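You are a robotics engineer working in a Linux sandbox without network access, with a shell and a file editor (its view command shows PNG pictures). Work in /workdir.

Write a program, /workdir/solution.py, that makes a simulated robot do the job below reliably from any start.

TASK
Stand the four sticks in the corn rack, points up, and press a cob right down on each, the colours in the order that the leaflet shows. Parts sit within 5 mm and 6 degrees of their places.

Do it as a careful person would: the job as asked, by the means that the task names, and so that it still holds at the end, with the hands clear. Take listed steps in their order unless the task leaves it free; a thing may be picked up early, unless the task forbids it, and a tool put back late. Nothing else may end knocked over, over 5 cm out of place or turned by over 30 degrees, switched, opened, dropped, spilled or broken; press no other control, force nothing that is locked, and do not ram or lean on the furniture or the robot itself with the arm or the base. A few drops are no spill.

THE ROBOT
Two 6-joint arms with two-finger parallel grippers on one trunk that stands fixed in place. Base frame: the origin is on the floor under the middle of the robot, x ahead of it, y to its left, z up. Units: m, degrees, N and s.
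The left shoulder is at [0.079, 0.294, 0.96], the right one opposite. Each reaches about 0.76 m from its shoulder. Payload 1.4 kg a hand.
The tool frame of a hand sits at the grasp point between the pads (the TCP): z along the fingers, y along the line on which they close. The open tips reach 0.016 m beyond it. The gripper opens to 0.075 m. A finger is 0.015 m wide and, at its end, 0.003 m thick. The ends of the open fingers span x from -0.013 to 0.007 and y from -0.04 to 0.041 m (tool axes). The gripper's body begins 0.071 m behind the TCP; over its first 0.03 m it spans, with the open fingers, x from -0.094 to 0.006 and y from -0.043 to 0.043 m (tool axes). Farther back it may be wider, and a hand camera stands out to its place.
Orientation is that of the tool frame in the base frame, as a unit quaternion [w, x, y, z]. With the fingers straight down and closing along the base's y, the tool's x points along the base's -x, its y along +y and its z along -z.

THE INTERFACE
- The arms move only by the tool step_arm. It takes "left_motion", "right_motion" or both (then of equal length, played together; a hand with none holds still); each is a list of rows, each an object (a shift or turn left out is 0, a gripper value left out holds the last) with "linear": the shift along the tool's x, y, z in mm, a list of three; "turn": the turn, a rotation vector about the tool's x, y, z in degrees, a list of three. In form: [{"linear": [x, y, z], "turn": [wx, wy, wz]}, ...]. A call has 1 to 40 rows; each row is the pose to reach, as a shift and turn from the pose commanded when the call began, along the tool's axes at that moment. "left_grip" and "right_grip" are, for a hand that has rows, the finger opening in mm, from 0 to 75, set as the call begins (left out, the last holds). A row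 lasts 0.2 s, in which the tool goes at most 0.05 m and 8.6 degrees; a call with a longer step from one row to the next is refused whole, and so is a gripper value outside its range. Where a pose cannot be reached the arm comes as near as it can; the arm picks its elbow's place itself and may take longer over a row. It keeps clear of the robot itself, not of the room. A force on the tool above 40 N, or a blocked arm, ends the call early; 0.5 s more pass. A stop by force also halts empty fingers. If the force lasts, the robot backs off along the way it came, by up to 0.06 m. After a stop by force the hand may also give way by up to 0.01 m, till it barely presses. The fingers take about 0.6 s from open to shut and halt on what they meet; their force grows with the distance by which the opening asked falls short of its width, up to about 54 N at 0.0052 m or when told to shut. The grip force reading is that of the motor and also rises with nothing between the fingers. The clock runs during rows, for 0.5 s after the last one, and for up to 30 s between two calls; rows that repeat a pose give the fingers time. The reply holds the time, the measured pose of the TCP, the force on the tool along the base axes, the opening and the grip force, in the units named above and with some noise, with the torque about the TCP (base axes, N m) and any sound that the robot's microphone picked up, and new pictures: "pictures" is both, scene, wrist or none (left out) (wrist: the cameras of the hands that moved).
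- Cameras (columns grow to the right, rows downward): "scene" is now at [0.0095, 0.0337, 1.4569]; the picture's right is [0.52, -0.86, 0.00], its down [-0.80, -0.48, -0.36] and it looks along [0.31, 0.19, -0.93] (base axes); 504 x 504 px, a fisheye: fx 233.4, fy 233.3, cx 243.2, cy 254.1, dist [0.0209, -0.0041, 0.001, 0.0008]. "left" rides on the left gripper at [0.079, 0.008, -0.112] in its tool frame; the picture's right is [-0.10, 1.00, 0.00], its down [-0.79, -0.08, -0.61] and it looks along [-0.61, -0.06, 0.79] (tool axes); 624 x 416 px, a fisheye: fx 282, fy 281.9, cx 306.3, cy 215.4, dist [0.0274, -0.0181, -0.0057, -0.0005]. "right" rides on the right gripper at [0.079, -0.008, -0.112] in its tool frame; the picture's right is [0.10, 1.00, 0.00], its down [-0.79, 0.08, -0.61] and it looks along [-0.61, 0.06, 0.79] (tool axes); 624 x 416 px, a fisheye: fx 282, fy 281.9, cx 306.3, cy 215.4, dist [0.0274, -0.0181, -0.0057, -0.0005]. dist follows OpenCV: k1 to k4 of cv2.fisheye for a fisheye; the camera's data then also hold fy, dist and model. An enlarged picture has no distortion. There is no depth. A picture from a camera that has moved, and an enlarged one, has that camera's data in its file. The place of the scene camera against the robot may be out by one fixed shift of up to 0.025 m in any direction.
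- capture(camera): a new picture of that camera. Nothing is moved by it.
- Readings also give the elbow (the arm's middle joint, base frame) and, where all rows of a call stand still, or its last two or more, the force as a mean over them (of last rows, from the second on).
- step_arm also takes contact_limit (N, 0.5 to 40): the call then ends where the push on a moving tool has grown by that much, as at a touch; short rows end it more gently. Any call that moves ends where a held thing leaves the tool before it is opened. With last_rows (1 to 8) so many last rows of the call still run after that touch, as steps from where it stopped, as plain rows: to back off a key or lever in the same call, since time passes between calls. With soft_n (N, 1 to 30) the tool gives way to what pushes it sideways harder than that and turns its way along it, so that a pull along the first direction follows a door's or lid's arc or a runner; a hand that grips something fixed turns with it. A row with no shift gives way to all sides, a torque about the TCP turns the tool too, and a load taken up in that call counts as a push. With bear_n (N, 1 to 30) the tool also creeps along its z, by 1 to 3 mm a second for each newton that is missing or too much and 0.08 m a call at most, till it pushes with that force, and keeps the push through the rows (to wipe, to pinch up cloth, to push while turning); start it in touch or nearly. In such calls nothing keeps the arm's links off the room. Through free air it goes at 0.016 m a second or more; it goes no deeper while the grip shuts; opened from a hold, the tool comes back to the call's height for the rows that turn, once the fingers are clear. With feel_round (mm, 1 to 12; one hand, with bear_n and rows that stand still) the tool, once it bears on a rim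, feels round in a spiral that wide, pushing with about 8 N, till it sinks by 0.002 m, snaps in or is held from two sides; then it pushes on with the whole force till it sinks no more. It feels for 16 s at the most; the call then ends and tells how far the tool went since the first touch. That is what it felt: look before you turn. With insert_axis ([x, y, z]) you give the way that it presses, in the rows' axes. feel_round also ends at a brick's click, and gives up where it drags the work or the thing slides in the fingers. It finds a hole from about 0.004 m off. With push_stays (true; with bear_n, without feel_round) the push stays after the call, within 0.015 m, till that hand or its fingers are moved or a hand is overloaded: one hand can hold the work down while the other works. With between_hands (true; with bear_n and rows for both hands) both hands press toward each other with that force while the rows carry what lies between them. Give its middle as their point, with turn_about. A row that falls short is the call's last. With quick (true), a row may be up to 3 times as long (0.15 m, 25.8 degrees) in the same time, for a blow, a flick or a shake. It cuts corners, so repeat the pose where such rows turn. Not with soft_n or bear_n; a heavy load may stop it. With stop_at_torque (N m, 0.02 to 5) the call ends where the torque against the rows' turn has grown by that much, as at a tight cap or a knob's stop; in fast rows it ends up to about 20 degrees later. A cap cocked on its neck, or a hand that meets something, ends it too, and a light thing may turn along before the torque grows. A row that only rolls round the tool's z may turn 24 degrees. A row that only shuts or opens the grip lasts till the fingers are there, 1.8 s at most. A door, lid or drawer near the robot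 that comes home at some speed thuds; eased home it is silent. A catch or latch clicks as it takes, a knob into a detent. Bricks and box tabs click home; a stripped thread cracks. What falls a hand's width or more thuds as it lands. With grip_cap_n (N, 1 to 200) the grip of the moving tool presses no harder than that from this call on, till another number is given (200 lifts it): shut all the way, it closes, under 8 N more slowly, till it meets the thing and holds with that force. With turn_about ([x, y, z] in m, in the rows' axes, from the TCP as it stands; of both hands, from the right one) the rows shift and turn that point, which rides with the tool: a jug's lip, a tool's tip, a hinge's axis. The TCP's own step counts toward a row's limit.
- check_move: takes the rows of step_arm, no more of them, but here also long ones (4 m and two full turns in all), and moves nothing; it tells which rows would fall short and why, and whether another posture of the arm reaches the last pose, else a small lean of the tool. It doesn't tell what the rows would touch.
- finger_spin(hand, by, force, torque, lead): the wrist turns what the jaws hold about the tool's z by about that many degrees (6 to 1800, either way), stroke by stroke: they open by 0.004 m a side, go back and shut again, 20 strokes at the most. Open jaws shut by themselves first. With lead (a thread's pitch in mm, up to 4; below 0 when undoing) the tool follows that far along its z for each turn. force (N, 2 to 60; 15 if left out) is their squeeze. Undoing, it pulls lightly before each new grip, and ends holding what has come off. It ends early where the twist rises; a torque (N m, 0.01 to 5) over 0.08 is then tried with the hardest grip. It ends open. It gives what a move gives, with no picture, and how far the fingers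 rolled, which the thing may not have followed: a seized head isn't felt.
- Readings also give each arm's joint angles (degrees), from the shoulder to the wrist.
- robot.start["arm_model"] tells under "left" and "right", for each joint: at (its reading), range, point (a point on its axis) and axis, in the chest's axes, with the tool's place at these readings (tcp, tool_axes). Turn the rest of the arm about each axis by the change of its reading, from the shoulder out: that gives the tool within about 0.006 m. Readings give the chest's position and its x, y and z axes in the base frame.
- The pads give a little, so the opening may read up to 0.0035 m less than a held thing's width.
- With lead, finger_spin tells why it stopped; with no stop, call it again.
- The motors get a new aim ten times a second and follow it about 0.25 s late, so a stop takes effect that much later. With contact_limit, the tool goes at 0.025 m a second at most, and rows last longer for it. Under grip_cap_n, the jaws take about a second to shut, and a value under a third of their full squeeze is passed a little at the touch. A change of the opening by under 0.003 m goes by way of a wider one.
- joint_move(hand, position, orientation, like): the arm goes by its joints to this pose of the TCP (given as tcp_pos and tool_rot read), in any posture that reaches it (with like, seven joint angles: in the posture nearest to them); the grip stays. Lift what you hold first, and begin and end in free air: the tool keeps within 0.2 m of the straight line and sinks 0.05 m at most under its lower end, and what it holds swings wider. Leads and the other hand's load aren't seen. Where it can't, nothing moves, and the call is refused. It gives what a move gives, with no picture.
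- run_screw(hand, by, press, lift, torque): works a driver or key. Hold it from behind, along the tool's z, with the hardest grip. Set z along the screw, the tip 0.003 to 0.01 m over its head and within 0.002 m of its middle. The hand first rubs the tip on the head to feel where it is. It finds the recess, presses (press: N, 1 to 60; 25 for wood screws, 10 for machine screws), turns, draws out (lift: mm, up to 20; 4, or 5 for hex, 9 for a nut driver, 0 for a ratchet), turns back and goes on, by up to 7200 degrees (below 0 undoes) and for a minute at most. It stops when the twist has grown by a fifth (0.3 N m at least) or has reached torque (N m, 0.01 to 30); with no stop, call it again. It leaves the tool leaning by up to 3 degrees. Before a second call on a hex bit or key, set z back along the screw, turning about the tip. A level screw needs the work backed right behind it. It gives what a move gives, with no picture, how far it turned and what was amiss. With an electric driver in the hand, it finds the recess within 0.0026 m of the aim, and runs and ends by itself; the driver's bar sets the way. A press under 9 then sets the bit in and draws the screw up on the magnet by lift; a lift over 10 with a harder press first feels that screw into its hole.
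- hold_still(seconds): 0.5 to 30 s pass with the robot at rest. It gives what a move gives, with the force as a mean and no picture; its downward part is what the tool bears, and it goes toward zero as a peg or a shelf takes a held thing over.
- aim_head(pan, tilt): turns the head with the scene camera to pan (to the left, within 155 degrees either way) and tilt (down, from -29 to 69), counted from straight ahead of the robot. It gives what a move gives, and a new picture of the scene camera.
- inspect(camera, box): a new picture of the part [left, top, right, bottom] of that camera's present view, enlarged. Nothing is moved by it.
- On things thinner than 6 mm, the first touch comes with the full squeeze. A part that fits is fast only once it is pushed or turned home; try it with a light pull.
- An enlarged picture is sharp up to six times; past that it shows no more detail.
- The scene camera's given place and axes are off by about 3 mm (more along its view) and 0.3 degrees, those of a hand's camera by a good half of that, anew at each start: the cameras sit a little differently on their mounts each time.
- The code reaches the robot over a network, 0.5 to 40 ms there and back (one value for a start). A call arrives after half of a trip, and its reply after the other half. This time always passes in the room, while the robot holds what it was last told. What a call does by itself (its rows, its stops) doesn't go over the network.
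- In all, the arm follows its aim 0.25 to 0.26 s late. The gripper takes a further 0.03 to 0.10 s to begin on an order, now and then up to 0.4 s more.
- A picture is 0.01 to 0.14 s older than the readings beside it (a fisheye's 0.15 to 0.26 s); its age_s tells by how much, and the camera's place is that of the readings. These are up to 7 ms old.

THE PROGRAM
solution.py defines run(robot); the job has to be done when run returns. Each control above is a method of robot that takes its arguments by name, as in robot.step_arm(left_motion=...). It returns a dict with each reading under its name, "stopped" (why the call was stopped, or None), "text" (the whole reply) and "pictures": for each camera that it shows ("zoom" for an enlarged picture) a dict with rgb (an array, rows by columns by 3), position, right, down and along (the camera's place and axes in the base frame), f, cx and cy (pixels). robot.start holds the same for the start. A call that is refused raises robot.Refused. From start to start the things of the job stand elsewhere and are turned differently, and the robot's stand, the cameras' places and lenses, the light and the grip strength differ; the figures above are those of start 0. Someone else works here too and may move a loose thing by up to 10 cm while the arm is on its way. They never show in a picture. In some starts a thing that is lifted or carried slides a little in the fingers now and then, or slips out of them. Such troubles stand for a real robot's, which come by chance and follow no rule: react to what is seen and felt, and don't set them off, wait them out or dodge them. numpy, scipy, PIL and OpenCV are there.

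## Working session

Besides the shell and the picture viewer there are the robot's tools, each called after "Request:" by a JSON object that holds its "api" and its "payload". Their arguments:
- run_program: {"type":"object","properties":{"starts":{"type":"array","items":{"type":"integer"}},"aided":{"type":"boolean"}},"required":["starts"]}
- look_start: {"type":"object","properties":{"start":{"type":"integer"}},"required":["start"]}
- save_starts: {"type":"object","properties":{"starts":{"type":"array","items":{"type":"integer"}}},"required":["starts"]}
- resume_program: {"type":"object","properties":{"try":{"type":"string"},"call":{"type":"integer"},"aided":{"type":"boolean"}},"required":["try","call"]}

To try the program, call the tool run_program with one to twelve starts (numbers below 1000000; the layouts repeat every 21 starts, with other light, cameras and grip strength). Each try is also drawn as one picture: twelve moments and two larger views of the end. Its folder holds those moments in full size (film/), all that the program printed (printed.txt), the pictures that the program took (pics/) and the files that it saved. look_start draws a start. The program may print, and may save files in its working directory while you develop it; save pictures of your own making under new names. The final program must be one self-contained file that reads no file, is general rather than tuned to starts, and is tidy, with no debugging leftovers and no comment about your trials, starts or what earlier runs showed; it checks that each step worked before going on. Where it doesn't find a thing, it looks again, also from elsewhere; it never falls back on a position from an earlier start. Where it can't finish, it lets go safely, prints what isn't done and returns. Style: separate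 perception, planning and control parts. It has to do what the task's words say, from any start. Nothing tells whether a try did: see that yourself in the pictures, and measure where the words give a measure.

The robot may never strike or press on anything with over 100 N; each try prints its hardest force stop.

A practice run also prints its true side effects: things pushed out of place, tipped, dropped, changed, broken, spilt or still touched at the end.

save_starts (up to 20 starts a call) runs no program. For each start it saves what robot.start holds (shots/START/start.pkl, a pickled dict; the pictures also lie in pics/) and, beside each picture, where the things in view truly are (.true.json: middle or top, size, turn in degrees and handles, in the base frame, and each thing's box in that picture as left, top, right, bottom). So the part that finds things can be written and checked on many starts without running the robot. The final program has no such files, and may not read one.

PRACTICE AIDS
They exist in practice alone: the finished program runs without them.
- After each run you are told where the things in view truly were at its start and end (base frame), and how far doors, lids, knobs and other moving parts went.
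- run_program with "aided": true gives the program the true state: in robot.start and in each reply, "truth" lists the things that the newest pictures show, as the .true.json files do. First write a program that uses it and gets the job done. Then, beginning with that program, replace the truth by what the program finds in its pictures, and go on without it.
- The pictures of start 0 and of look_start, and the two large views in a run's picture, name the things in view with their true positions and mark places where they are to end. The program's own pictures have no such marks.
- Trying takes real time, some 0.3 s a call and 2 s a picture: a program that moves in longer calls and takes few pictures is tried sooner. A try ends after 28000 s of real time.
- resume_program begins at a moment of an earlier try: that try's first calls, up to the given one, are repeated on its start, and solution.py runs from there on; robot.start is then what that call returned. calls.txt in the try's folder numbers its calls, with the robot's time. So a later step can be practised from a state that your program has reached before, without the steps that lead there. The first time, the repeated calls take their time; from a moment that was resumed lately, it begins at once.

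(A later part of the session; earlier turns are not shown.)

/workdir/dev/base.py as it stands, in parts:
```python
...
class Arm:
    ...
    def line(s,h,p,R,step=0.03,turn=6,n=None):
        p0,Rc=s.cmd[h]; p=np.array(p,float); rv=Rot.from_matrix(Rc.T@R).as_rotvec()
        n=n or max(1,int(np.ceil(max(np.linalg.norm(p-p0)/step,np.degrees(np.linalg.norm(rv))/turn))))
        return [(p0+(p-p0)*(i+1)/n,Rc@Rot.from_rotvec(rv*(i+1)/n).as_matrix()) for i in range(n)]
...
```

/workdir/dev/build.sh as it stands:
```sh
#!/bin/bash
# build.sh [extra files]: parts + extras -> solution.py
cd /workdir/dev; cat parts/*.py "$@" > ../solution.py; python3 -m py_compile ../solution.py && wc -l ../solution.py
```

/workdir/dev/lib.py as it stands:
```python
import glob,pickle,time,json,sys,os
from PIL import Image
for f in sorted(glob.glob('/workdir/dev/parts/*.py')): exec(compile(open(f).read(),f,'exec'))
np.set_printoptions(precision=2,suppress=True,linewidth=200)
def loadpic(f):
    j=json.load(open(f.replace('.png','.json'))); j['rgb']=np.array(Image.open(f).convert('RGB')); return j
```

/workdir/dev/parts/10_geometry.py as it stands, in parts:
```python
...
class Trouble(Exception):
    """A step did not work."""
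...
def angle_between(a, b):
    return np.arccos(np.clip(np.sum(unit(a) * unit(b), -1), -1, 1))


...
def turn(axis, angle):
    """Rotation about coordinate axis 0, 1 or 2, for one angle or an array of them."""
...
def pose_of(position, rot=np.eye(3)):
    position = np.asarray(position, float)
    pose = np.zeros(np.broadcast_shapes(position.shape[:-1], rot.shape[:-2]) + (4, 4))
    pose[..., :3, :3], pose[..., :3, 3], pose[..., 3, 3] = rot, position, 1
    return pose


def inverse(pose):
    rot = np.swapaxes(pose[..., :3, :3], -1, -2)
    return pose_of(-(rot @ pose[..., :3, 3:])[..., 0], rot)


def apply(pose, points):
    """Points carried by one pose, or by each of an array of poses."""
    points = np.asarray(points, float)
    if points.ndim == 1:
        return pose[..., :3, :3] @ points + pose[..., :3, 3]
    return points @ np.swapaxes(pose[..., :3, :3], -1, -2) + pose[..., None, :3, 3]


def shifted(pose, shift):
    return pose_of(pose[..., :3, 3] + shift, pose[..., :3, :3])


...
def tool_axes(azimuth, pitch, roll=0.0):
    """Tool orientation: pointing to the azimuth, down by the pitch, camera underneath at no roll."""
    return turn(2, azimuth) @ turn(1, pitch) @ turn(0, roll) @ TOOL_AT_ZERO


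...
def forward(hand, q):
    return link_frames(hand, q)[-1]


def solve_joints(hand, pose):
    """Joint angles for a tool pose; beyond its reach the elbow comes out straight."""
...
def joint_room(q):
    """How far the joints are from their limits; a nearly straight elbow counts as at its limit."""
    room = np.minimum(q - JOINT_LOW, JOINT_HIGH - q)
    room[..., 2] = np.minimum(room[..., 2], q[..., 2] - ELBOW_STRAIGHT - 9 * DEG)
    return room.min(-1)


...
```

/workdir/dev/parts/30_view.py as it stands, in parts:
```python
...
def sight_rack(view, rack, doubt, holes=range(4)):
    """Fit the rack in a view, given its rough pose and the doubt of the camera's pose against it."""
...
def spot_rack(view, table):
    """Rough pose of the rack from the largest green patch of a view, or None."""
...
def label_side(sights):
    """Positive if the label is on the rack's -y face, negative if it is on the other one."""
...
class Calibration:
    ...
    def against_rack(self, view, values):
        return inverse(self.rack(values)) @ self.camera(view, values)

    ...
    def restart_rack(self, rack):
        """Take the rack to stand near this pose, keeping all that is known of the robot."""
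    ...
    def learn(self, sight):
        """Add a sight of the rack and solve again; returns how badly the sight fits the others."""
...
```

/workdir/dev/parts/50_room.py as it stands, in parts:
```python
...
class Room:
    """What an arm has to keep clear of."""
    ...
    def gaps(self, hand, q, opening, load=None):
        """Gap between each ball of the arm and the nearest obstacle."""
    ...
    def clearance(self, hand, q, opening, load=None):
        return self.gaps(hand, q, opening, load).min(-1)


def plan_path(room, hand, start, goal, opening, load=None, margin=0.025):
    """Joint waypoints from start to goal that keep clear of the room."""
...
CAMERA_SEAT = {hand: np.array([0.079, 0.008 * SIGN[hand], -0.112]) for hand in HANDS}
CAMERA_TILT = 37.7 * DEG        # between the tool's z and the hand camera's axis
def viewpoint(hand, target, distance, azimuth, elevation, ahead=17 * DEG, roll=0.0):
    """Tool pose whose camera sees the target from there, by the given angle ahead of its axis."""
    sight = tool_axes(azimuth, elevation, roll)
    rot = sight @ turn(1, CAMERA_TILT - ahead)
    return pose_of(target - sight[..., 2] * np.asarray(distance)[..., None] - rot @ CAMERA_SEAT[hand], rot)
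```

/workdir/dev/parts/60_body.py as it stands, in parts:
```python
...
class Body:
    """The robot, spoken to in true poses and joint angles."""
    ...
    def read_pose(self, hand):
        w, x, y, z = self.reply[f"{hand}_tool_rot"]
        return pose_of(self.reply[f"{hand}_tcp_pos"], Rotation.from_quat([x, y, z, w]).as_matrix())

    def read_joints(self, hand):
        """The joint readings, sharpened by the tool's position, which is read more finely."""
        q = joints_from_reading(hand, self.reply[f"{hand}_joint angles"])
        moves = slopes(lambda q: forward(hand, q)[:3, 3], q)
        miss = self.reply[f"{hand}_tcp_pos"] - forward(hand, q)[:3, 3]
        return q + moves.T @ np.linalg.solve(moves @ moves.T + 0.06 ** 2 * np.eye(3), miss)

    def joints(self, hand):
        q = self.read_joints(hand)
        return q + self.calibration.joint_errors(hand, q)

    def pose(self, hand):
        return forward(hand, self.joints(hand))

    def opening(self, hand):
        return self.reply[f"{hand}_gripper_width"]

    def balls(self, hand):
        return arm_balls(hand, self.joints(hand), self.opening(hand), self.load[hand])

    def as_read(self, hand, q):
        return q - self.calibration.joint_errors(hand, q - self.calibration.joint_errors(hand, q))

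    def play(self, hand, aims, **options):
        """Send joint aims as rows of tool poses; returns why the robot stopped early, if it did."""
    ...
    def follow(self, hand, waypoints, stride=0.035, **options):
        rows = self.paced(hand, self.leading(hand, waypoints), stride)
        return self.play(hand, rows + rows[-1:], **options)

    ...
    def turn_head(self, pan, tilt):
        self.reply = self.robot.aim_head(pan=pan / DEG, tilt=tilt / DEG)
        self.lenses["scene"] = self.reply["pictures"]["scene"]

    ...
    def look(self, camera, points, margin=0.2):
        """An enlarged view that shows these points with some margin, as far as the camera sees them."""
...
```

```bash
cd /workdir/dev; cat >> parts/50_room.py <<'E'
def survey_postures(room, hand, rack, count):
    """Postures, as unlike each other as can be, from which a hand's camera sees the whole rack."""
    random = np.random.default_rng(1)
    n = 3000
    target = apply(rack, RACK_HEIGHT * Z)
    ahead = target - ARM_ROOT[hand]
    distance = random.uniform(0.24, 0.5, n)
    poses = viewpoint(hand, target + random.normal(0, [0.04, 0.04, 0], (n, 3)), distance,
                      np.arctan2(ahead[1], ahead[0]) + random.uniform(-45, 45, n) * DEG,
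                      random.uniform(28, 70, n) * DEG, roll=random.uniform(-50, 50, n) * DEG)
    q = solve_joints(hand, poses)
    seen = apply(inverse(poses), apply(rack, RACK_CORNERS)) - CAMERA_SEAT[hand]
    rise = np.arctan2(seen[..., 0], seen[..., 2]) + CAMERA_TILT
    good = ((joint_room(q) > 6 * DEG) & (room.clearance(hand, q, WIDE_OPEN) > 0.05)
            & (rise.min(1) > -3 * DEG) & (rise.max(1) < 36 * DEG)
            & (angle_between(seen, turn(1, -CAMERA_TILT) @ Z).max(1) < 44 * DEG))
    if good.sum() < count:
        raise Trouble(f"the {hand} hand cannot look at the rack")
    q, distance, rise = q[good], distance[good], rise[good]
    chosen = [np.argmin(np.abs(rise - 18 * DEG).max(1) + np.abs(distance - 0.42) + 0.2 * np.abs(q[:, 4:]).sum(1))]
    while len(chosen) < count:
        chosen.append(np.linalg.norm(q[:, None] - q[chosen], axis=-1).min(1).argmax())
    tour, left = [chosen[0]], chosen[1:]
    while left:
        tour.append(min(left, key=lambda k: np.abs(q[k] - q[tour[-1]]).max()))
        left.remove(tour[-1])
    return q[tour]


PARK = {"left": solve_joints("left", pose_of([0.24, 0.42, 1.0], tool_axes(25 * DEG, 85 * DEG))),
        "right": solve_joints("right", pose_of([0.24, -0.3, 1.0], tool_axes(0.0, 85 * DEG)))}


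E
cat > x_common.py <<'E'
import pickle, time
np.set_printoptions(precision=2,suppress=True,linewidth=200)
def truth(body,name,reply=None):
    return [t for t in (reply or body.reply).get('truth',[]) if name in t['name']]
def go(body,room,hand,q,**k):
    room=replace(room,other_arm=body.balls(OTHER[hand]))
    r=body.follow(hand,plan_path(room,hand,body.joints(hand),q,body.opening(hand),body.load[hand]),**k)
    if r: print('STOPPED',r)
def setup(robot,count=7,log=None):
    body=Body(robot); cal=body.calibration; room=Room(sides=(-0.42,0.55),boxes=((pose_of([0.6,0,0.75]),np.array([0.3,0.5,0.06])),))
    for h in HANDS: go(body,room,h,PARK[h])
    body.turn_head(0,48*DEG); body.truth0=body.reply.get('truth')
    v=body.look('scene',np.array([[0.35,0.45,0.74],[0.9,-0.4,0.74]]),0.0)
    cal.restart_rack(spot_rack(v,0.74))
    v=body.look('scene',apply(cal.rack(),RACK_CORNERS)); sg=sight_rack(v,cal.rack(),v.doubt); cal.learn(sg)
    if log is not None: log.append((v,None))
    lf=truth(body,'leaflet')[0]; print(lf)
    room.boxes+=((pose_of(lf['centre'],turn(2,lf['yaw']*DEG)),np.array([0.22,0.07,0.15])),)
    for h in HANDS:
        for q in survey_postures(replace(room,other_arm=body.balls(OTHER[h])),h,cal.rack(),count):
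            go(body,room,h,q)
            v=body.look(h,apply(cal.rack(),RACK_CORNERS),0.3); sg=sight_rack(v,cal.rack(),v.doubt)
            if log is not None: log.append((v,body.way[h].copy()))
            if sg is None: print(h,'none',q/DEG); continue
            P=np.array([0,0,0.045]); miss=(apply(inverse(sg.camera),P)-apply(inverse(cal.against_rack(v,cal.values)),P))*1000
            print(h,q/DEG,'miss',miss,'chi %.1f'%cal.learn(sg))
        go(body,room,h,PARK[h])
    if label_side([s for s,_ in cal.sights])<0: print('FLIPPED')
    print('rack',cal.values[42:45]*1000,cal.values[45]/DEG,[t for t in body.truth0 if 'rack' in t['name']][0]['centre'])
    room.boxes=room.boxes[1:]+((cal.rack()@pose_of([0,0,RACK_HEIGHT/2]),np.r_[RACK_HALF,RACK_HEIGHT/2]),)
    return body,room
E
cat > x5.py <<'E'
def run(robot):
    log=[]
    body,room=setup(robot,12,log)
    pickle.dump([(v.camera,v.joints,w,dict(rgb=v.raw.astype(np.uint8),f=v.focal,cx=v.centre[0],cy=v.centre[1],position=v.read_pose[:3,3],right=v.read_pose[:3,0],down=v.read_pose[:3,1],along=v.read_pose[:3,2])) for v,w in log],open('log.pkl','wb'))
    h='left'; P=pose_of(apply(body.calibration.rack(),[0,0,0.2]),tool_axes(-20*DEG,25*DEG))
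    go(body,room,h,solve_joints(h,P)); rng=np.random.default_rng(0); data=[]
    for k in range(8):
        T=shifted(P,rng.normal(0,0.002,3)); goal=body.as_read(h,solve_joints(h,T)); out=[]
        for it in range(5):
            miss=goal-body.read_joints(h); act=np.abs(miss)>0.03*DEG; s=np.sign(miss)
            step=act*(miss+(s!=body.way[h])*s*FRICTION_LAG*1.5); body.way[h]=np.where(act,s,body.way[h])
            q0=body.read_joints(h)
            body.play(h,[body.aim[h]+step]); data.append((step,body.read_joints(h)-q0,body.aim[h]-body.read_joints(h)))
            out.append((body.pose(h)[:3,3]-T[:3,3])*1000)
        print(k,*out)
    pickle.dump(data,open('settle.pkl','wb'))
E
./build.sh x_common.py x5.py; python3 - <<'E'
exec(open('/workdir/dev/lib.py').read())
room=Room(sides=(-0.42,0.55),boxes=((pose_of([0.6,0,0.75]),np.array([0.3,0.5,0.06])),))
for h in HANDS:
  for rack in (pose_of([0.7,0.03,0.74],turn(2,-1.57)),pose_of([0.59,0.17,0.74],turn(2,-1.57)),pose_of([0.72,0.19,0.74],turn(2,2.9))):
    t=time.time(); Q=survey_postures(room,h,rack,7); print(h,time.time()-t); print((Q/DEG).round())
    t=time.time(); print([len(plan_path(room,h,a,b,0.075)) for a,b in zip([PARK[h]]+list(Q),list(Q)+[PARK[h]])],time.time()-t)
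  print(room.gaps(h,PARK[h],0.075))
E
```

```text
920 ../solution.py
left 0.12769007682800293
[[-15.   8.  16.  27.  -9.   4.]
 [-11.  54. -35.  37. -29. -13.]
 [-42.  36. -43.  78.  23.  16.]
 [  7.  53. -59.  82. -37.  53.]
 [  5.   4.  15.  44. -26.  92.]
 [-50.  53. -57.  72.  33. -71.]
 [-33.  18.   7.  28.  10. -79.]]
[1, 1, 1, 1, 1, 1, 1, 1] 0.0395355224609375
left 0.09413027763366699
[[  -7.   12.   -5.   63.   -7.    1.]
 [ -38.   57.  -47.   71.   34.  -42.]
 [ -52.   -8.   15.   63.   29. -111.]
 [ -15.  -44.   61.   26.  -11.  -48.]
 [ -61.   -7.   26.   63.   44.  -23.]
 [  -5.   28.  -39.   80.   -1.   84.]
 [  16.   -9.   41.   25.  -29.   89.]]
[1, 1, 1, 1, 1, 1, 1, 1] 0.03406119346618652
left 0.09320926666259766
[[-16.  -3.  22.  36.  10.  -1.]
 [  8.  32. -36.  77. -30.  -9.]
 [-26.  49. -55.  81.  29.   8.]
 [  9.  43. -45.  63. -23.  78.]
 [  9.  -3.  25.  30. -25.  87.]
 [-14.  57. -59.  68.  11. -70.]
 [-21.  28.   8.  12.  22. -83.]]
[1, 1, 1, 1, 1, 1, 1, 1] 0.03895449638366699
[0.2  0.21 0.2  0.18 0.15 0.12 0.08 0.08 0.08 0.09 0.05 0.11 0.08 0.08 0.1  0.09 0.06 0.05 0.07 0.08 0.08 0.13 0.14 0.15 0.15]
right 0.09389686584472656
[[ 26.  26. -12.  43.   6.   4.]
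 [ 16.  48. -60.  76.  19.  40.]
 [ 59.  40. -37.  62. -28.  96.]
 [ 44.  13.  11.  25. -20.  68.]
 [ 56.  58. -54.  72. -48.  12.]
 [ 38.  -5.  40.   9. -19. -39.]
 [  9.  49. -58.  66.  19. -96.]]
[1, 1, 1, 1, 1, 1, 1, 1] 0.04012298583984375
right 0.09101343154907227
[[ 48.  18.  -1.  38.   3.   9.]
 [ 57.  -6.  41.  11. -23. -36.]
 [ 14.  13.  11.  39.  31. -62.]
 [ 30.  40. -55.  82.   7. -97.]
 [ 23.  59. -59.  70.  32.  -9.]
 [ 63.  21.   6.  20. -27.  85.]
 [ 70.  50. -54.  71. -34.  85.]]
[1, 1, 1, 1, 1, 1, 1, 1] 0.039216041564941406
right 0.0933847427368164
[[ 35.  46. -43.  51.  -1. -13.]
 [ 57.  53. -57.  68. -37.  12.]
 [ 50.  35. -21.  34. -18.  66.]
 [ 28.  29. -11.  33.  18.  42.]
 [ 53.  52. -61.  65. -21.  89.]
 [ 47.  17.  16.  11. -19. -40.]
 [ 23.  45. -47.  56.  16. -70.]]
[1, 1, 1, 1, 1, 1, 1, 1] 0.040917158126831055
[0.07 0.07 0.07 0.08 0.08 0.08 0.08 0.08 0.08 0.07 0.11 0.07 0.11 0.08 0.09 0.07 0.03 0.14 0.15 0.14 0.13 0.05 0.06 0.07 0.07]
```

Request:
{"api": "run_program", "payload": {"starts": [6,12,7,9], "aided": true}}

```text
start 6: the program crashed; ended at 7 s after 5 calls; force stops 0; side effects: none; picture: runs/009_start6/film.png
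truly, at the start (base frame, m): corn rack middle [0.7, 0.03, 0.762], turned -90.0 degrees; corn stick middle [0.475, -0.125, 0.759], turned -100.0 degrees; corn stick middle [0.469, -0.158, 0.759], turned -100.0 degrees; corn stick middle [0.463, -0.192, 0.759], turned -100.0 degrees; corn stick middle [0.457, -0.225, 0.759], turned -100.0 degrees; yellow corn cob middle [0.526, 0.08, 0.765], turned -92.0 degrees; purple corn cob middle [0.531, 0.234, 0.765], turned -92.0 degrees; white corn cob middle [0.523, 0.003, 0.765], turned -92.0 degrees; red corn cob middle [0.529, 0.157, 0.765], turned -92.0 degrees; cob tray middle [0.527, 0.119, 0.747], turned -92.0 degrees; stick rest middle [0.463, -0.175, 0.748], turned -100.0 degrees
truly, at the end (base frame, m): corn rack middle [0.7, 0.03, 0.762], turned -90.0 degrees; corn stick middle [0.475, -0.125, 0.759], turned -100.0 degrees; corn stick middle [0.469, -0.158, 0.759], turned -100.0 degrees; corn stick middle [0.463, -0.192, 0.759], turned -100.0 degrees; corn stick middle [0.457, -0.225, 0.759], turned -100.0 degrees; yellow corn cob middle [0.526, 0.08, 0.765], turned -92.0 degrees; purple corn cob middle [0.531, 0.234, 0.765], turned -92.0 degrees; white corn cob middle [0.523, 0.003, 0.765], turned -92.0 degrees; red corn cob middle [0.529, 0.157, 0.765], turned -92.0 degrees; stick rest middle [0.463, -0.175, 0.748], turned -100.0 degrees
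Traceback (most recent call last):
  File "solution.py", line 907, in run
    body,room=setup(robot,12,log)
              ~~~~~^^^^^^^^^^^^^^
  File "solution.py", line 890, in setup
    lf=truth(body,'leaflet')[0]; print(lf)
       ~~~~~~~~~~~~~~~~~~~~~^^^
IndexError: list index out of range

start 12: the program crashed; ended at 6 s after 5 calls; force stops 0; side effects: none; picture: runs/009_start12/film.png
truly, at the start (base frame, m): corn rack middle [0.7, 0.03, 0.762], turned -90.0 degrees; corn stick middle [0.559, -0.146, 0.759], turned -82.0 degrees; corn stick middle [0.564, -0.18, 0.759], turned -82.0 degrees; corn stick middle [0.568, -0.213, 0.759], turned -82.0 degrees; corn stick middle [0.573, -0.247, 0.759], turned -82.0 degrees; yellow corn cob middle [0.519, 0.056, 0.765], turned -83.0 degrees; purple corn cob middle [0.5, 0.209, 0.765], turned -83.0 degrees; white corn cob middle [0.529, -0.02, 0.765], turned -83.0 degrees; red corn cob middle [0.51, 0.133, 0.765], turned -83.0 degrees; cob tray middle [0.515, 0.095, 0.747], turned -83.0 degrees
truly, at the end (base frame, m): corn rack middle [0.7, 0.03, 0.762], turned -90.0 degrees; corn stick middle [0.559, -0.146, 0.759], turned -82.0 degrees; corn stick middle [0.564, -0.18, 0.759], turned -82.0 degrees; corn stick middle [0.568, -0.213, 0.759], turned -82.0 degrees; corn stick middle [0.573, -0.247, 0.759], turned -82.0 degrees; yellow corn cob middle [0.519, 0.056, 0.765], turned -83.0 degrees; purple corn cob middle [0.5, 0.209, 0.765], turned -83.0 degrees; white corn cob middle [0.529, -0.02, 0.765], turned -83.0 degrees; red corn cob middle [0.51, 0.133, 0.765], turned -83.0 degrees; stick rest middle [0.563, -0.197, 0.748], turned -82.0 degrees
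Traceback (most recent call last):
  File "solution.py", line 907, in run
    body,room=setup(robot,12,log)
              ~~~~~^^^^^^^^^^^^^^
  File "solution.py", line 890, in setup
    lf=truth(body,'leaflet')[0]; print(lf)
       ~~~~~~~~~~~~~~~~~~~~~^^^
IndexError: list index out of range

start 7: the program crashed; ended at 6 s after 5 calls; force stops 0; side effects: none; picture: runs/009_start7/film.png
truly, at the start (base frame, m): corn rack middle [0.582, 0.124, 0.762], turned -84.0 degrees; corn stick middle [0.408, -0.084, 0.759], turned -72.0 degrees; corn stick middle [0.419, -0.116, 0.759], turned -72.0 degrees; corn stick middle [0.429, -0.149, 0.759], turned -72.0 degrees; corn stick middle [0.439, -0.181, 0.759], turned -72.0 degrees; yellow corn cob middle [0.396, 0.182, 0.765], turned -89.0 degrees; purple corn cob middle [0.394, 0.336, 0.765], turned -89.0 degrees; white corn cob middle [0.397, 0.105, 0.765], turned -89.0 degrees; red corn cob middle [0.395, 0.259, 0.765], turned -89.0 degrees; cob tray middle [0.395, 0.221, 0.747], turned -89.0 degrees; stick rest middle [0.421, -0.133, 0.748], turned -72.0 degrees
truly, at the end (base frame, m): corn rack middle [0.582, 0.124, 0.762], turned -84.0 degrees; corn stick middle [0.408, -0.084, 0.759], turned -72.0 degrees; corn stick middle [0.419, -0.116, 0.759], turned -72.0 degrees; corn stick middle [0.429, -0.149, 0.759], turned -72.0 degrees; corn stick middle [0.439, -0.181, 0.759], turned -72.0 degrees; yellow corn cob middle [0.396, 0.182, 0.765], turned -89.0 degrees; purple corn cob middle [0.394, 0.336, 0.765], turned -89.0 degrees; white corn cob middle [0.397, 0.105, 0.765], turned -89.0 degrees; red corn cob middle [0.395, 0.259, 0.765], turned -89.0 degrees; stick rest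 middle [0.421, -0.133, 0.748], turned -72.0 degrees; cob tray middle [0.395, 0.221, 0.747], turned -89.0 degrees
Traceback (most recent call last):
  File "solution.py", line 907, in run
    body,room=setup(robot,12,log)
              ~~~~~^^^^^^^^^^^^^^
  File "solution.py", line 890, in setup
    lf=truth(body,'leaflet')[0]; print(lf)
       ~~~~~~~~~~~~~~~~~~~~~^^^
IndexError: list index out of range

start 9: the program crashed; ended at 8 s after 5 calls; force stops 0; side effects: none; picture: runs/009_start9/film.png
truly, at the start (base frame, m): corn rack middle [0.743, -0.081, 0.762], turned -89.0 degrees; corn stick middle [0.555, -0.226, 0.759], turned -107.0 degrees; corn stick middle [0.545, -0.258, 0.759], turned -107.0 degrees; corn stick middle [0.534, -0.291, 0.759], turned -107.0 degrees; corn stick middle [0.524, -0.323, 0.759], turned -107.0 degrees; yellow corn cob middle [0.562, -0.005, 0.765], turned -89.0 degrees; purple corn cob middle [0.558, 0.149, 0.765], turned -89.0 degrees; white corn cob middle [0.564, -0.082, 0.765], turned -89.0 degrees; red corn cob middle [0.56, 0.072, 0.765], turned -89.0 degrees; cob tray middle [0.561, 0.034, 0.747], turned -89.0 degrees; stick rest middle [0.537, -0.274, 0.748], turned -107.0 degrees
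truly, at the end (base frame, m): corn rack middle [0.743, -0.081, 0.762], turned -89.0 degrees; corn stick middle [0.555, -0.226, 0.759], turned -107.0 degrees; corn stick middle [0.545, -0.258, 0.759], turned -107.0 degrees; corn stick middle [0.534, -0.291, 0.759], turned -107.0 degrees; corn stick middle [0.524, -0.323, 0.759], turned -107.0 degrees; yellow corn cob middle [0.562, -0.005, 0.765], turned -89.0 degrees; purple corn cob middle [0.558, 0.149, 0.765], turned -89.0 degrees; white corn cob middle [0.564, -0.082, 0.765], turned -89.0 degrees; red corn cob middle [0.56, 0.072, 0.765], turned -89.0 degrees; stick rest middle [0.537, -0.274, 0.748], turned -107.0 degrees
Traceback (most recent call last):
  File "solution.py", line 907, in run
    body,room=setup(robot,12,log)
              ~~~~~^^^^^^^^^^^^^^
  File "solution.py", line 890, in setup
    lf=truth(body,'leaflet')[0]; print(lf)
       ~~~~~~~~~~~~~~~~~~~~~^^^
IndexError: list index out of range
```

```bash
cd /workdir/dev; python3 - <<'E'
s=open('x_common.py').read()
s=s.replace("""    lf=truth(body,'leaflet')[0]; print(lf)
    room.boxes+=((pose_of(lf['centre'],turn(2,lf['yaw']*DEG)),np.array([0.22,0.07,0.15])),)
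""","""    room.boxes+=((pose_of(cal.rack()[:3,3]+[0.18,-0.25,0.13]),np.array([0.1,0.27,0.15])),)
""")
open('x_common.py','w').write(s)
E
./build.sh x_common.py x5.py
```

```text
919 ../solution.py
```

Request:
{"api": "run_program", "payload": {"starts": [6], "aided": true}}

```text
start 6: the program ran to its end; ended at 181 s after 120 calls; force stops 0; side effects: none; picture: runs/010_start6/film.png
truly, at the start (base frame, m): corn rack middle [0.7, 0.03, 0.762], turned -90.0 degrees; corn stick middle [0.475, -0.125, 0.759], turned -100.0 degrees; corn stick middle [0.469, -0.158, 0.759], turned -100.0 degrees; corn stick middle [0.463, -0.192, 0.759], turned -100.0 degrees; corn stick middle [0.457, -0.225, 0.759], turned -100.0 degrees; yellow corn cob middle [0.526, 0.08, 0.765], turned -92.0 degrees; purple corn cob middle [0.531, 0.234, 0.765], turned -92.0 degrees; white corn cob middle [0.523, 0.003, 0.765], turned -92.0 degrees; red corn cob middle [0.529, 0.157, 0.765], turned -92.0 degrees; cob tray middle [0.527, 0.119, 0.747], turned -92.0 degrees; stick rest middle [0.463, -0.175, 0.748], turned -100.0 degrees
truly, at the end (base frame, m): corn rack middle [0.7, 0.03, 0.762], turned -90.0 degrees; corn stick middle [0.475, -0.125, 0.759], turned -100.0 degrees; corn stick middle [0.469, -0.158, 0.759], turned -100.0 degrees; corn stick middle [0.463, -0.192, 0.759], turned -100.0 degrees; corn stick middle [0.457, -0.225, 0.759], turned -100.0 degrees; yellow corn cob middle [0.526, 0.08, 0.765], turned -92.0 degrees; purple corn cob middle [0.531, 0.234, 0.765], turned -92.0 degrees; white corn cob middle [0.523, 0.003, 0.765], turned -92.0 degrees; red corn cob middle [0.529, 0.157, 0.765], turned -92.0 degrees; cob tray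 middle [0.527, 0.119, 0.747], turned -92.0 degrees; corn leaflet middle [0.891, -0.213, 0.873], turned -83.0 degrees; stick rest middle [0.463, -0.175, 0.748], turned -100.0 degrees
 37.81   8.17  -9.86 -48.36] miss [0.6  2.16 0.38] chi 1.5
left [  1.64  42.02 -35.16  58.15 -39.84  -7.37] miss [ 2.19  0.35 -0.09] chi 2.3
left [-43.29  33.36 -38.11  76.36  23.05  15.19] miss [ 0.76  0.39 -0.66] chi 1.7
left [-50.47  55.96 -47.33  63.59  39.54 -29.2 ] miss [-0.88  0.64 -0.13] chi 0.6
left [-48.06  49.81 -52.89  59.33  28.16 -85.28] miss [1.85 2.71 3.18] chi 5.1
left [-18.51  21.33  -8.21  51.85  -5.59  64.39] miss [-0.13 -0.38 -0.32] chi 0.6
left [  2.6   11.53  21.1   16.82 -30.42  89.16] miss [-0.23 -0.75 -0.6 ] chi 2.3
left [ -0.84  49.36 -50.86  69.7  -26.23  76.47] miss [-2.15  0.67  2.41] chi 4.4
right [ 25.63  26.74 -12.16  42.3    6.28   4.38] miss [11.74 23.13  2.67] chi 9.7
right [ -0.26  45.65 -41.65  72.36  41.05 -29.81] miss [-5.74 -0.51 -4.83] chi 13.8
right [ 23.91  44.26 -60.64  81.59   2.62   5.72] miss [-0.71  2.53  1.92] chi 3.9
right [ 35.06  57.09 -48.15  44.6   -8.73  43.69] miss [-1.51 -0.56 -2.14] chi 4.5
right [ 61.73  31.59 -15.22  60.87 -39.51  36.2 ] miss [ 1.08  4.75 -0.93] chi 10.7
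right [ 55.56  59.8  -55.53  71.98 -47.47  11.39] miss [-3.15 -3.13 -0.99] chi 13.2
right [ 52.21   3.83  12.82  46.41 -30.35 -11.24] miss [-1.43 -0.91  0.01] chi 2.8
right [ 37.75  -3.28  40.1    7.74 -19.14 -39.32] miss [-0.61 -2.03 -0.3 ] chi 2.3
right [  9.69  18.65  -5.45  41.69  18.17 -72.86] miss [ 3.04 -1.02 -1.39] chi 8.8
right [  8.84  50.27 -58.87  65.88  19.26 -95.51] miss [-1.42 -2.2  -1.69] chi 3.1
right [ 54.85  51.15 -53.93  70.1  -33.83  83.91] miss [ 0.02  1.04 -1.12] chi 6.3
right [ 48.45  24.33   2.71  20.32 -27.03  84.81] miss [-1.84  3.71  2.63] chi 7.1
FLIPPED
rack [697.95  14.75 738.83] 88.65909853386688 [0.7, 0.03, 0.762]
0 [ 0.46  1.98 -3.22] [ 1.46 -1.78  2.44] [ 1.47  1.05 -0.24] [-1.25 -0.51 -1.12] [-0.04  0.88 -2.63]
1 [-0.44 -0.81  0.43] [0.54 1.56 0.32] [ 1.53 -2.15  4.32] [ 0.23  2.78 -4.98] [-2.46 -1.78 -2.16]
2 [ 0.14 -2.21  6.96] [ 0.26 -0.03 -1.68] [ 0.46  0.36 -1.38] [-0.98 -1.31  0.05] [-1.19  1.78 -3.26]
3 [2.24 2.18 0.7 ] [ 0.04 -1.88  2.91] [0.33 1.14 0.74] [-1.39 -1.24 -1.87] [ 0.09  1.12 -0.88]
4 [ 0.66 -1.15  1.31] [-0.11 -1.01  0.04] [1.04 1.58 1.65] [-1.75 -1.11  0.13] [0.69 1.56 1.04]
5 [-2.35 -1.3   0.34] [1.24 1.02 0.6 ] [-0.92 -1.44  1.82] [ 1.88 -0.38  4.62] [-2.88 -0.31 -7.99]
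6 [ 1.38 -0.6   0.11] [ 1.49  2.79 -0.29] [-0.25 -1.26 -1.18] [ 0.81  1.02 -0.28] [-1.67 -0.56 -1.48]
7 [-0.3   1.39  5.64] [ 0.63  0.55 -1.62] [ 0.13 -2.02  0.39] [ 1.02  1.36 -1.01] [-0.6  -1.02 -0.4 ]
```

```bash
cd /workdir/dev; python3 - <<'E'
exec(open('/workdir/dev/lib.py').read())
d=np.array(pickle.load(open('../runs/010_start6/settle.pkl','rb')))/DEG
for a in d[:26]: print(a[0,:5],a[1,:5],a[2,:5])
E
```

```text
[ 0.43  0.55 -1.84  1.68  0.18] [ 0.21  0.5  -1.02  0.28  0.2 ] [ 0.05  1.45 -2.55  1.57  0.5 ]
[-0.52  0.06 -0.82  0.73 -0.  ] [-0.27  0.66 -2.35  1.43  0.21] [-0.2   0.84 -1.02  0.86  0.29]
[ 0.5  -2.03  2.13 -1.38 -0.75] [ 0.29 -0.27  0.98 -0.52 -0.41] [ 0.01 -0.91  0.13  0.01 -0.06]
[-0.54 -0.33  0.55 -0.18  0.7 ] [-0.3  -0.4   0.72  0.02  0.5 ] [-0.22 -0.84 -0.04 -0.18  0.15]
[ 0.52  1.5  -0.77 -0.19 -0.85] [ 0.25  0.25 -0.17 -0.05 -0.51] [ 0.04  0.41 -0.64 -0.32 -0.19]
[-0.56 -1.47 -0.13 -0.15  0.79] [-0.25 -0.15  0.02 -0.26  0.22] [-0.27 -0.92 -0.79 -0.21  0.38]
[ 0.44  1.53 -0.15  0.79  0.04] [ 0.16  0.05 -0.13  0.15  0.19] [ 0.01  0.56 -0.8   0.43  0.23]
[-0.47  0.05 -0.   -0.71 -0.67] [-0.18  0.37 -1.16  0.21 -0.2 ] [-0.28  0.24  0.36 -0.5  -0.24]
[ 0.46 -1.74  1.74 -0.25  0.58] [ 0.26 -0.3   2.02 -0.84  0.2 ] [-0.08 -1.2   0.08  0.1   0.14]
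[-0.55 -0.   -1.48  1.27 -0.67] [-0.4  -0.26 -0.19  0.5  -0.1 ] [-0.24 -0.94 -1.21  0.87 -0.42]
[ 0.97  2.08 -0.99 -0.71 -0.38] [ 0.45  0.24 -1.18 -0.19 -0.5 ] [ 0.28  0.9  -1.02  0.35 -0.31]
[0.14 0.41 0.79 0.83 0.64] [ 0.14  0.72 -0.15  0.38  0.19] [ 0.29  0.59 -0.08  0.81  0.14]
[ 0.   -1.73  0.34 -0.89 -0.6 ] [ 0.04 -0.02 -0.01 -0.   -0.09] [ 0.24 -1.12  0.27 -0.08 -0.38]
[-0.41 -0.28  0.35 -0.22  0.  ] [-0.16 -0.48  0.75 -0.46  0.01] [-0.01 -0.92 -0.12  0.16 -0.39]
[ 0.49  1.62 -1.    0.92 -0.  ] [ 0.24  0.23 -0.31  0.88 -0.12] [ 0.24  0.47 -0.81  0.2  -0.27]
[-1.   -2.8   2.73 -2.17  1.1 ] [-0.33 -0.97  1.21 -1.    0.29] [-0.43 -1.36  0.71 -0.97  0.53]
[-0.3  -0.4   0.92 -0.5   0.28] [-0.4  -0.36  0.36 -0.21  0.1 ] [-0.33 -1.4   1.27 -1.26  0.72]
[ 0.48 -0.04  0.56 -0.28  0.18] [ 0.19 -0.27  0.98 -0.66  0.21] [-0.04 -1.16  0.84 -0.88  0.68]
[-0.46  1.66 -1.03  1.05 -0.56] [-0.25 -0.02  0.52 -0.34  0.1 ] [-0.25  0.52 -0.71  0.51  0.03]
[ 0.54  0.26 -0.95  0.72 -0.13] [ 0.22  0.12 -0.46  0.34 -0.09] [ 0.06  0.66 -1.2   0.89 -0.  ]
[-0.46 -2.06  2.17 -1.58 -0.  ] [-0.11 -0.23  0.46 -0.13 -0.1 ] [-0.29 -1.16  0.51 -0.56  0.1 ]
[ 0.   -0.4   1.11 -0.77  0.61] [-0.11 -0.42  1.3  -1.13  0.29] [-0.19 -1.14  0.32 -0.2   0.41]
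[ 0.51  0.   -0.79  1.03 -0.74] [ 0.28 -0.16  0.03  0.01 -0.21] [ 0.04 -0.98 -0.49  0.81 -0.12]
[-0.52  1.61 -0.21  0.34 -0.  ] [-0.27  0.09 -0.4   1.04 -0.09] [-0.2   0.53 -0.3   0.12 -0.03]
[ 0.5   0.09  0.79 -1.37  0.61] [ 0.24  0.02  0.11 -0.6   0.19] [ 0.06  0.6   0.37 -0.65  0.39]
[-0.41  1.2  -3.11  2.02 -0.7 ] [-0.2   0.6  -1.47  0.94 -0.2 ] [-0.15  1.2  -1.27  0.44 -0.1 ]
```

```bash
cd /workdir/dev; cat > x6.py <<'E'
def run(robot):
    body=Body(robot); body.calibration.values[:36]=0; room=Room(sides=(-0.42,0.55),boxes=((pose_of([0.6,0,0.75]),np.array([0.3,0.5,0.06])),))
    for h in HANDS: go(body,room,h,PARK[h])
    h='left'; data=[]
    for P in (pose_of([0.6,0.2,0.92],tool_axes(-10*DEG,25*DEG)),pose_of([0.69,0.03,0.92],tool_axes(-23*DEG,25*DEG))):
        go(body,room,h,solve_joints(h,P)); q0=body.aim[h].copy(); print(q0/DEG)
        def do(aim,n=1):
            body.play(h,[aim]*n); data.append(((aim-q0)/DEG,(body.read_joints(h)-q0)/DEG,np.array(body.reply[h+'_tcp_pos'])-forward(h,aim)[:3,3]))
        for k in range(5): do(q0)
        for k in range(20): do(body.aim[h]+0.12*DEG)
        for k in range(5): do(body.aim[h])
        for k in range(20): do(body.aim[h]-0.12*DEG,3)
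        for k in range(20): do(solve_joints(h,shifted(forward(h,body.aim[h]),[0,0,0.001])))
        for k in range(30): do(solve_joints(h,shifted(forward(h,body.aim[h]),[0,0,-0.001])))
    pickle.dump(data,open('d.pkl','wb'))
E
./build.sh x_common.py x6.py; python3 -c "import matplotlib; print(matplotlib.__version__)"
```

```text
918 ../solution.pyTraceback (most recent call last):
  File "<string>", line 1, in <module>
    import matplotlib; print(matplotlib.__version__)
    ^^^^^^^^^^^^^^^^^
ModuleNotFoundError: No module named 'matplotlib'
```

Request:
{"api": "run_program", "payload": {"starts": [6], "aided": true}}

```text
start 6: the program ran to its end; ended at 175 s after 204 calls; force stops 0; side effects: none; picture: runs/011_start6/film.png
truly, at the start (base frame, m): corn rack middle [0.7, 0.03, 0.762], turned -90.0 degrees; corn stick middle [0.475, -0.125, 0.759], turned -100.0 degrees; corn stick middle [0.469, -0.158, 0.759], turned -100.0 degrees; corn stick middle [0.463, -0.192, 0.759], turned -100.0 degrees; corn stick middle [0.457, -0.225, 0.759], turned -100.0 degrees; yellow corn cob middle [0.526, 0.08, 0.765], turned -92.0 degrees; purple corn cob middle [0.531, 0.234, 0.765], turned -92.0 degrees; white corn cob middle [0.523, 0.003, 0.765], turned -92.0 degrees; red corn cob middle [0.529, 0.157, 0.765], turned -92.0 degrees; cob tray middle [0.527, 0.119, 0.747], turned -92.0 degrees; stick rest middle [0.463, -0.175, 0.748], turned -100.0 degrees
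truly, at the end (base frame, m): corn rack middle [0.7, 0.03, 0.762], turned -90.0 degrees; corn stick middle [0.475, -0.125, 0.759], turned -100.0 degrees; corn stick middle [0.469, -0.158, 0.759], turned -100.0 degrees; corn stick middle [0.463, -0.192, 0.759], turned -100.0 degrees; corn stick middle [0.457, -0.225, 0.759], turned -100.0 degrees; yellow corn cob middle [0.526, 0.08, 0.765], turned -92.0 degrees; purple corn cob middle [0.531, 0.234, 0.765], turned -92.0 degrees; white corn cob middle [0.523, 0.003, 0.765], turned -92.0 degrees; red corn cob middle [0.529, 0.157, 0.765], turned -92.0 degrees; cob tray middle [0.527, 0.119, 0.747], turned -92.0 degrees; corn leaflet middle [0.891, -0.213, 0.873], turned -83.0 degrees; stick rest middle [0.463, -0.175, 0.748], turned -100.0 degrees
[-10.9   27.27  20.25 -21.62   0.94  -0.6 ]
[-23.5   56.77 -31.74   0.97  -0.13   0.23]
```

```bash
cd /workdir/dev; cat > plot.py <<'E'
import numpy as np
from PIL import Image, ImageDraw
COL=[(220,0,0),(0,140,0),(0,0,230),(200,120,0),(150,0,150),(0,150,150),(0,0,0)]
def plot(panels,out='/workdir/pics/m1.png',W=1200,H=150):
    """panels: list of (title,[series...])"""
    im=Image.new('RGB',(W,H*len(panels)),'white'); d=ImageDraw.Draw(im)
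    for i,(t,S) in enumerate(panels):
        lo=min(np.nanmin(s) for s in S); hi=max(np.nanmax(s) for s in S)+1e-9
        d.text((2,i*H),f'{t} [{lo:.2f},{hi:.2f}]',fill=(0,0,0)); d.line([0,i*H,W,i*H],fill=(180,180,180))
        Yf=lambda v:i*H+H-5-(v-lo)/(hi-lo)*(H-18)
        if lo<0<hi: d.line([0,Yf(0),W,Yf(0)],fill=(220,220,220))
        for k,s in enumerate(S):
            pts=[(10+j*(W-20)/max(len(s)-1,1),Yf(v)) for j,v in enumerate(s)]; d.line(pts,fill=COL[k])
            for x,y in pts: d.point((x,y+1),fill=COL[k])
    im.save(out)
E
python3 - <<'E'
import pickle,numpy as np
from plot import plot
d=pickle.load(open('../runs/011_start6/d.pkl','rb')); A=np.array([a[0] for a in d]); Q=np.array([a[1] for a in d]); P=np.array([a[2] for a in d])*1000
plot([(f'J{j+1}',[A[:,j],Q[:,j]]) for j in range(6)]+[('xyz err',list(P.T))])
E
```

```text
(no output)
```

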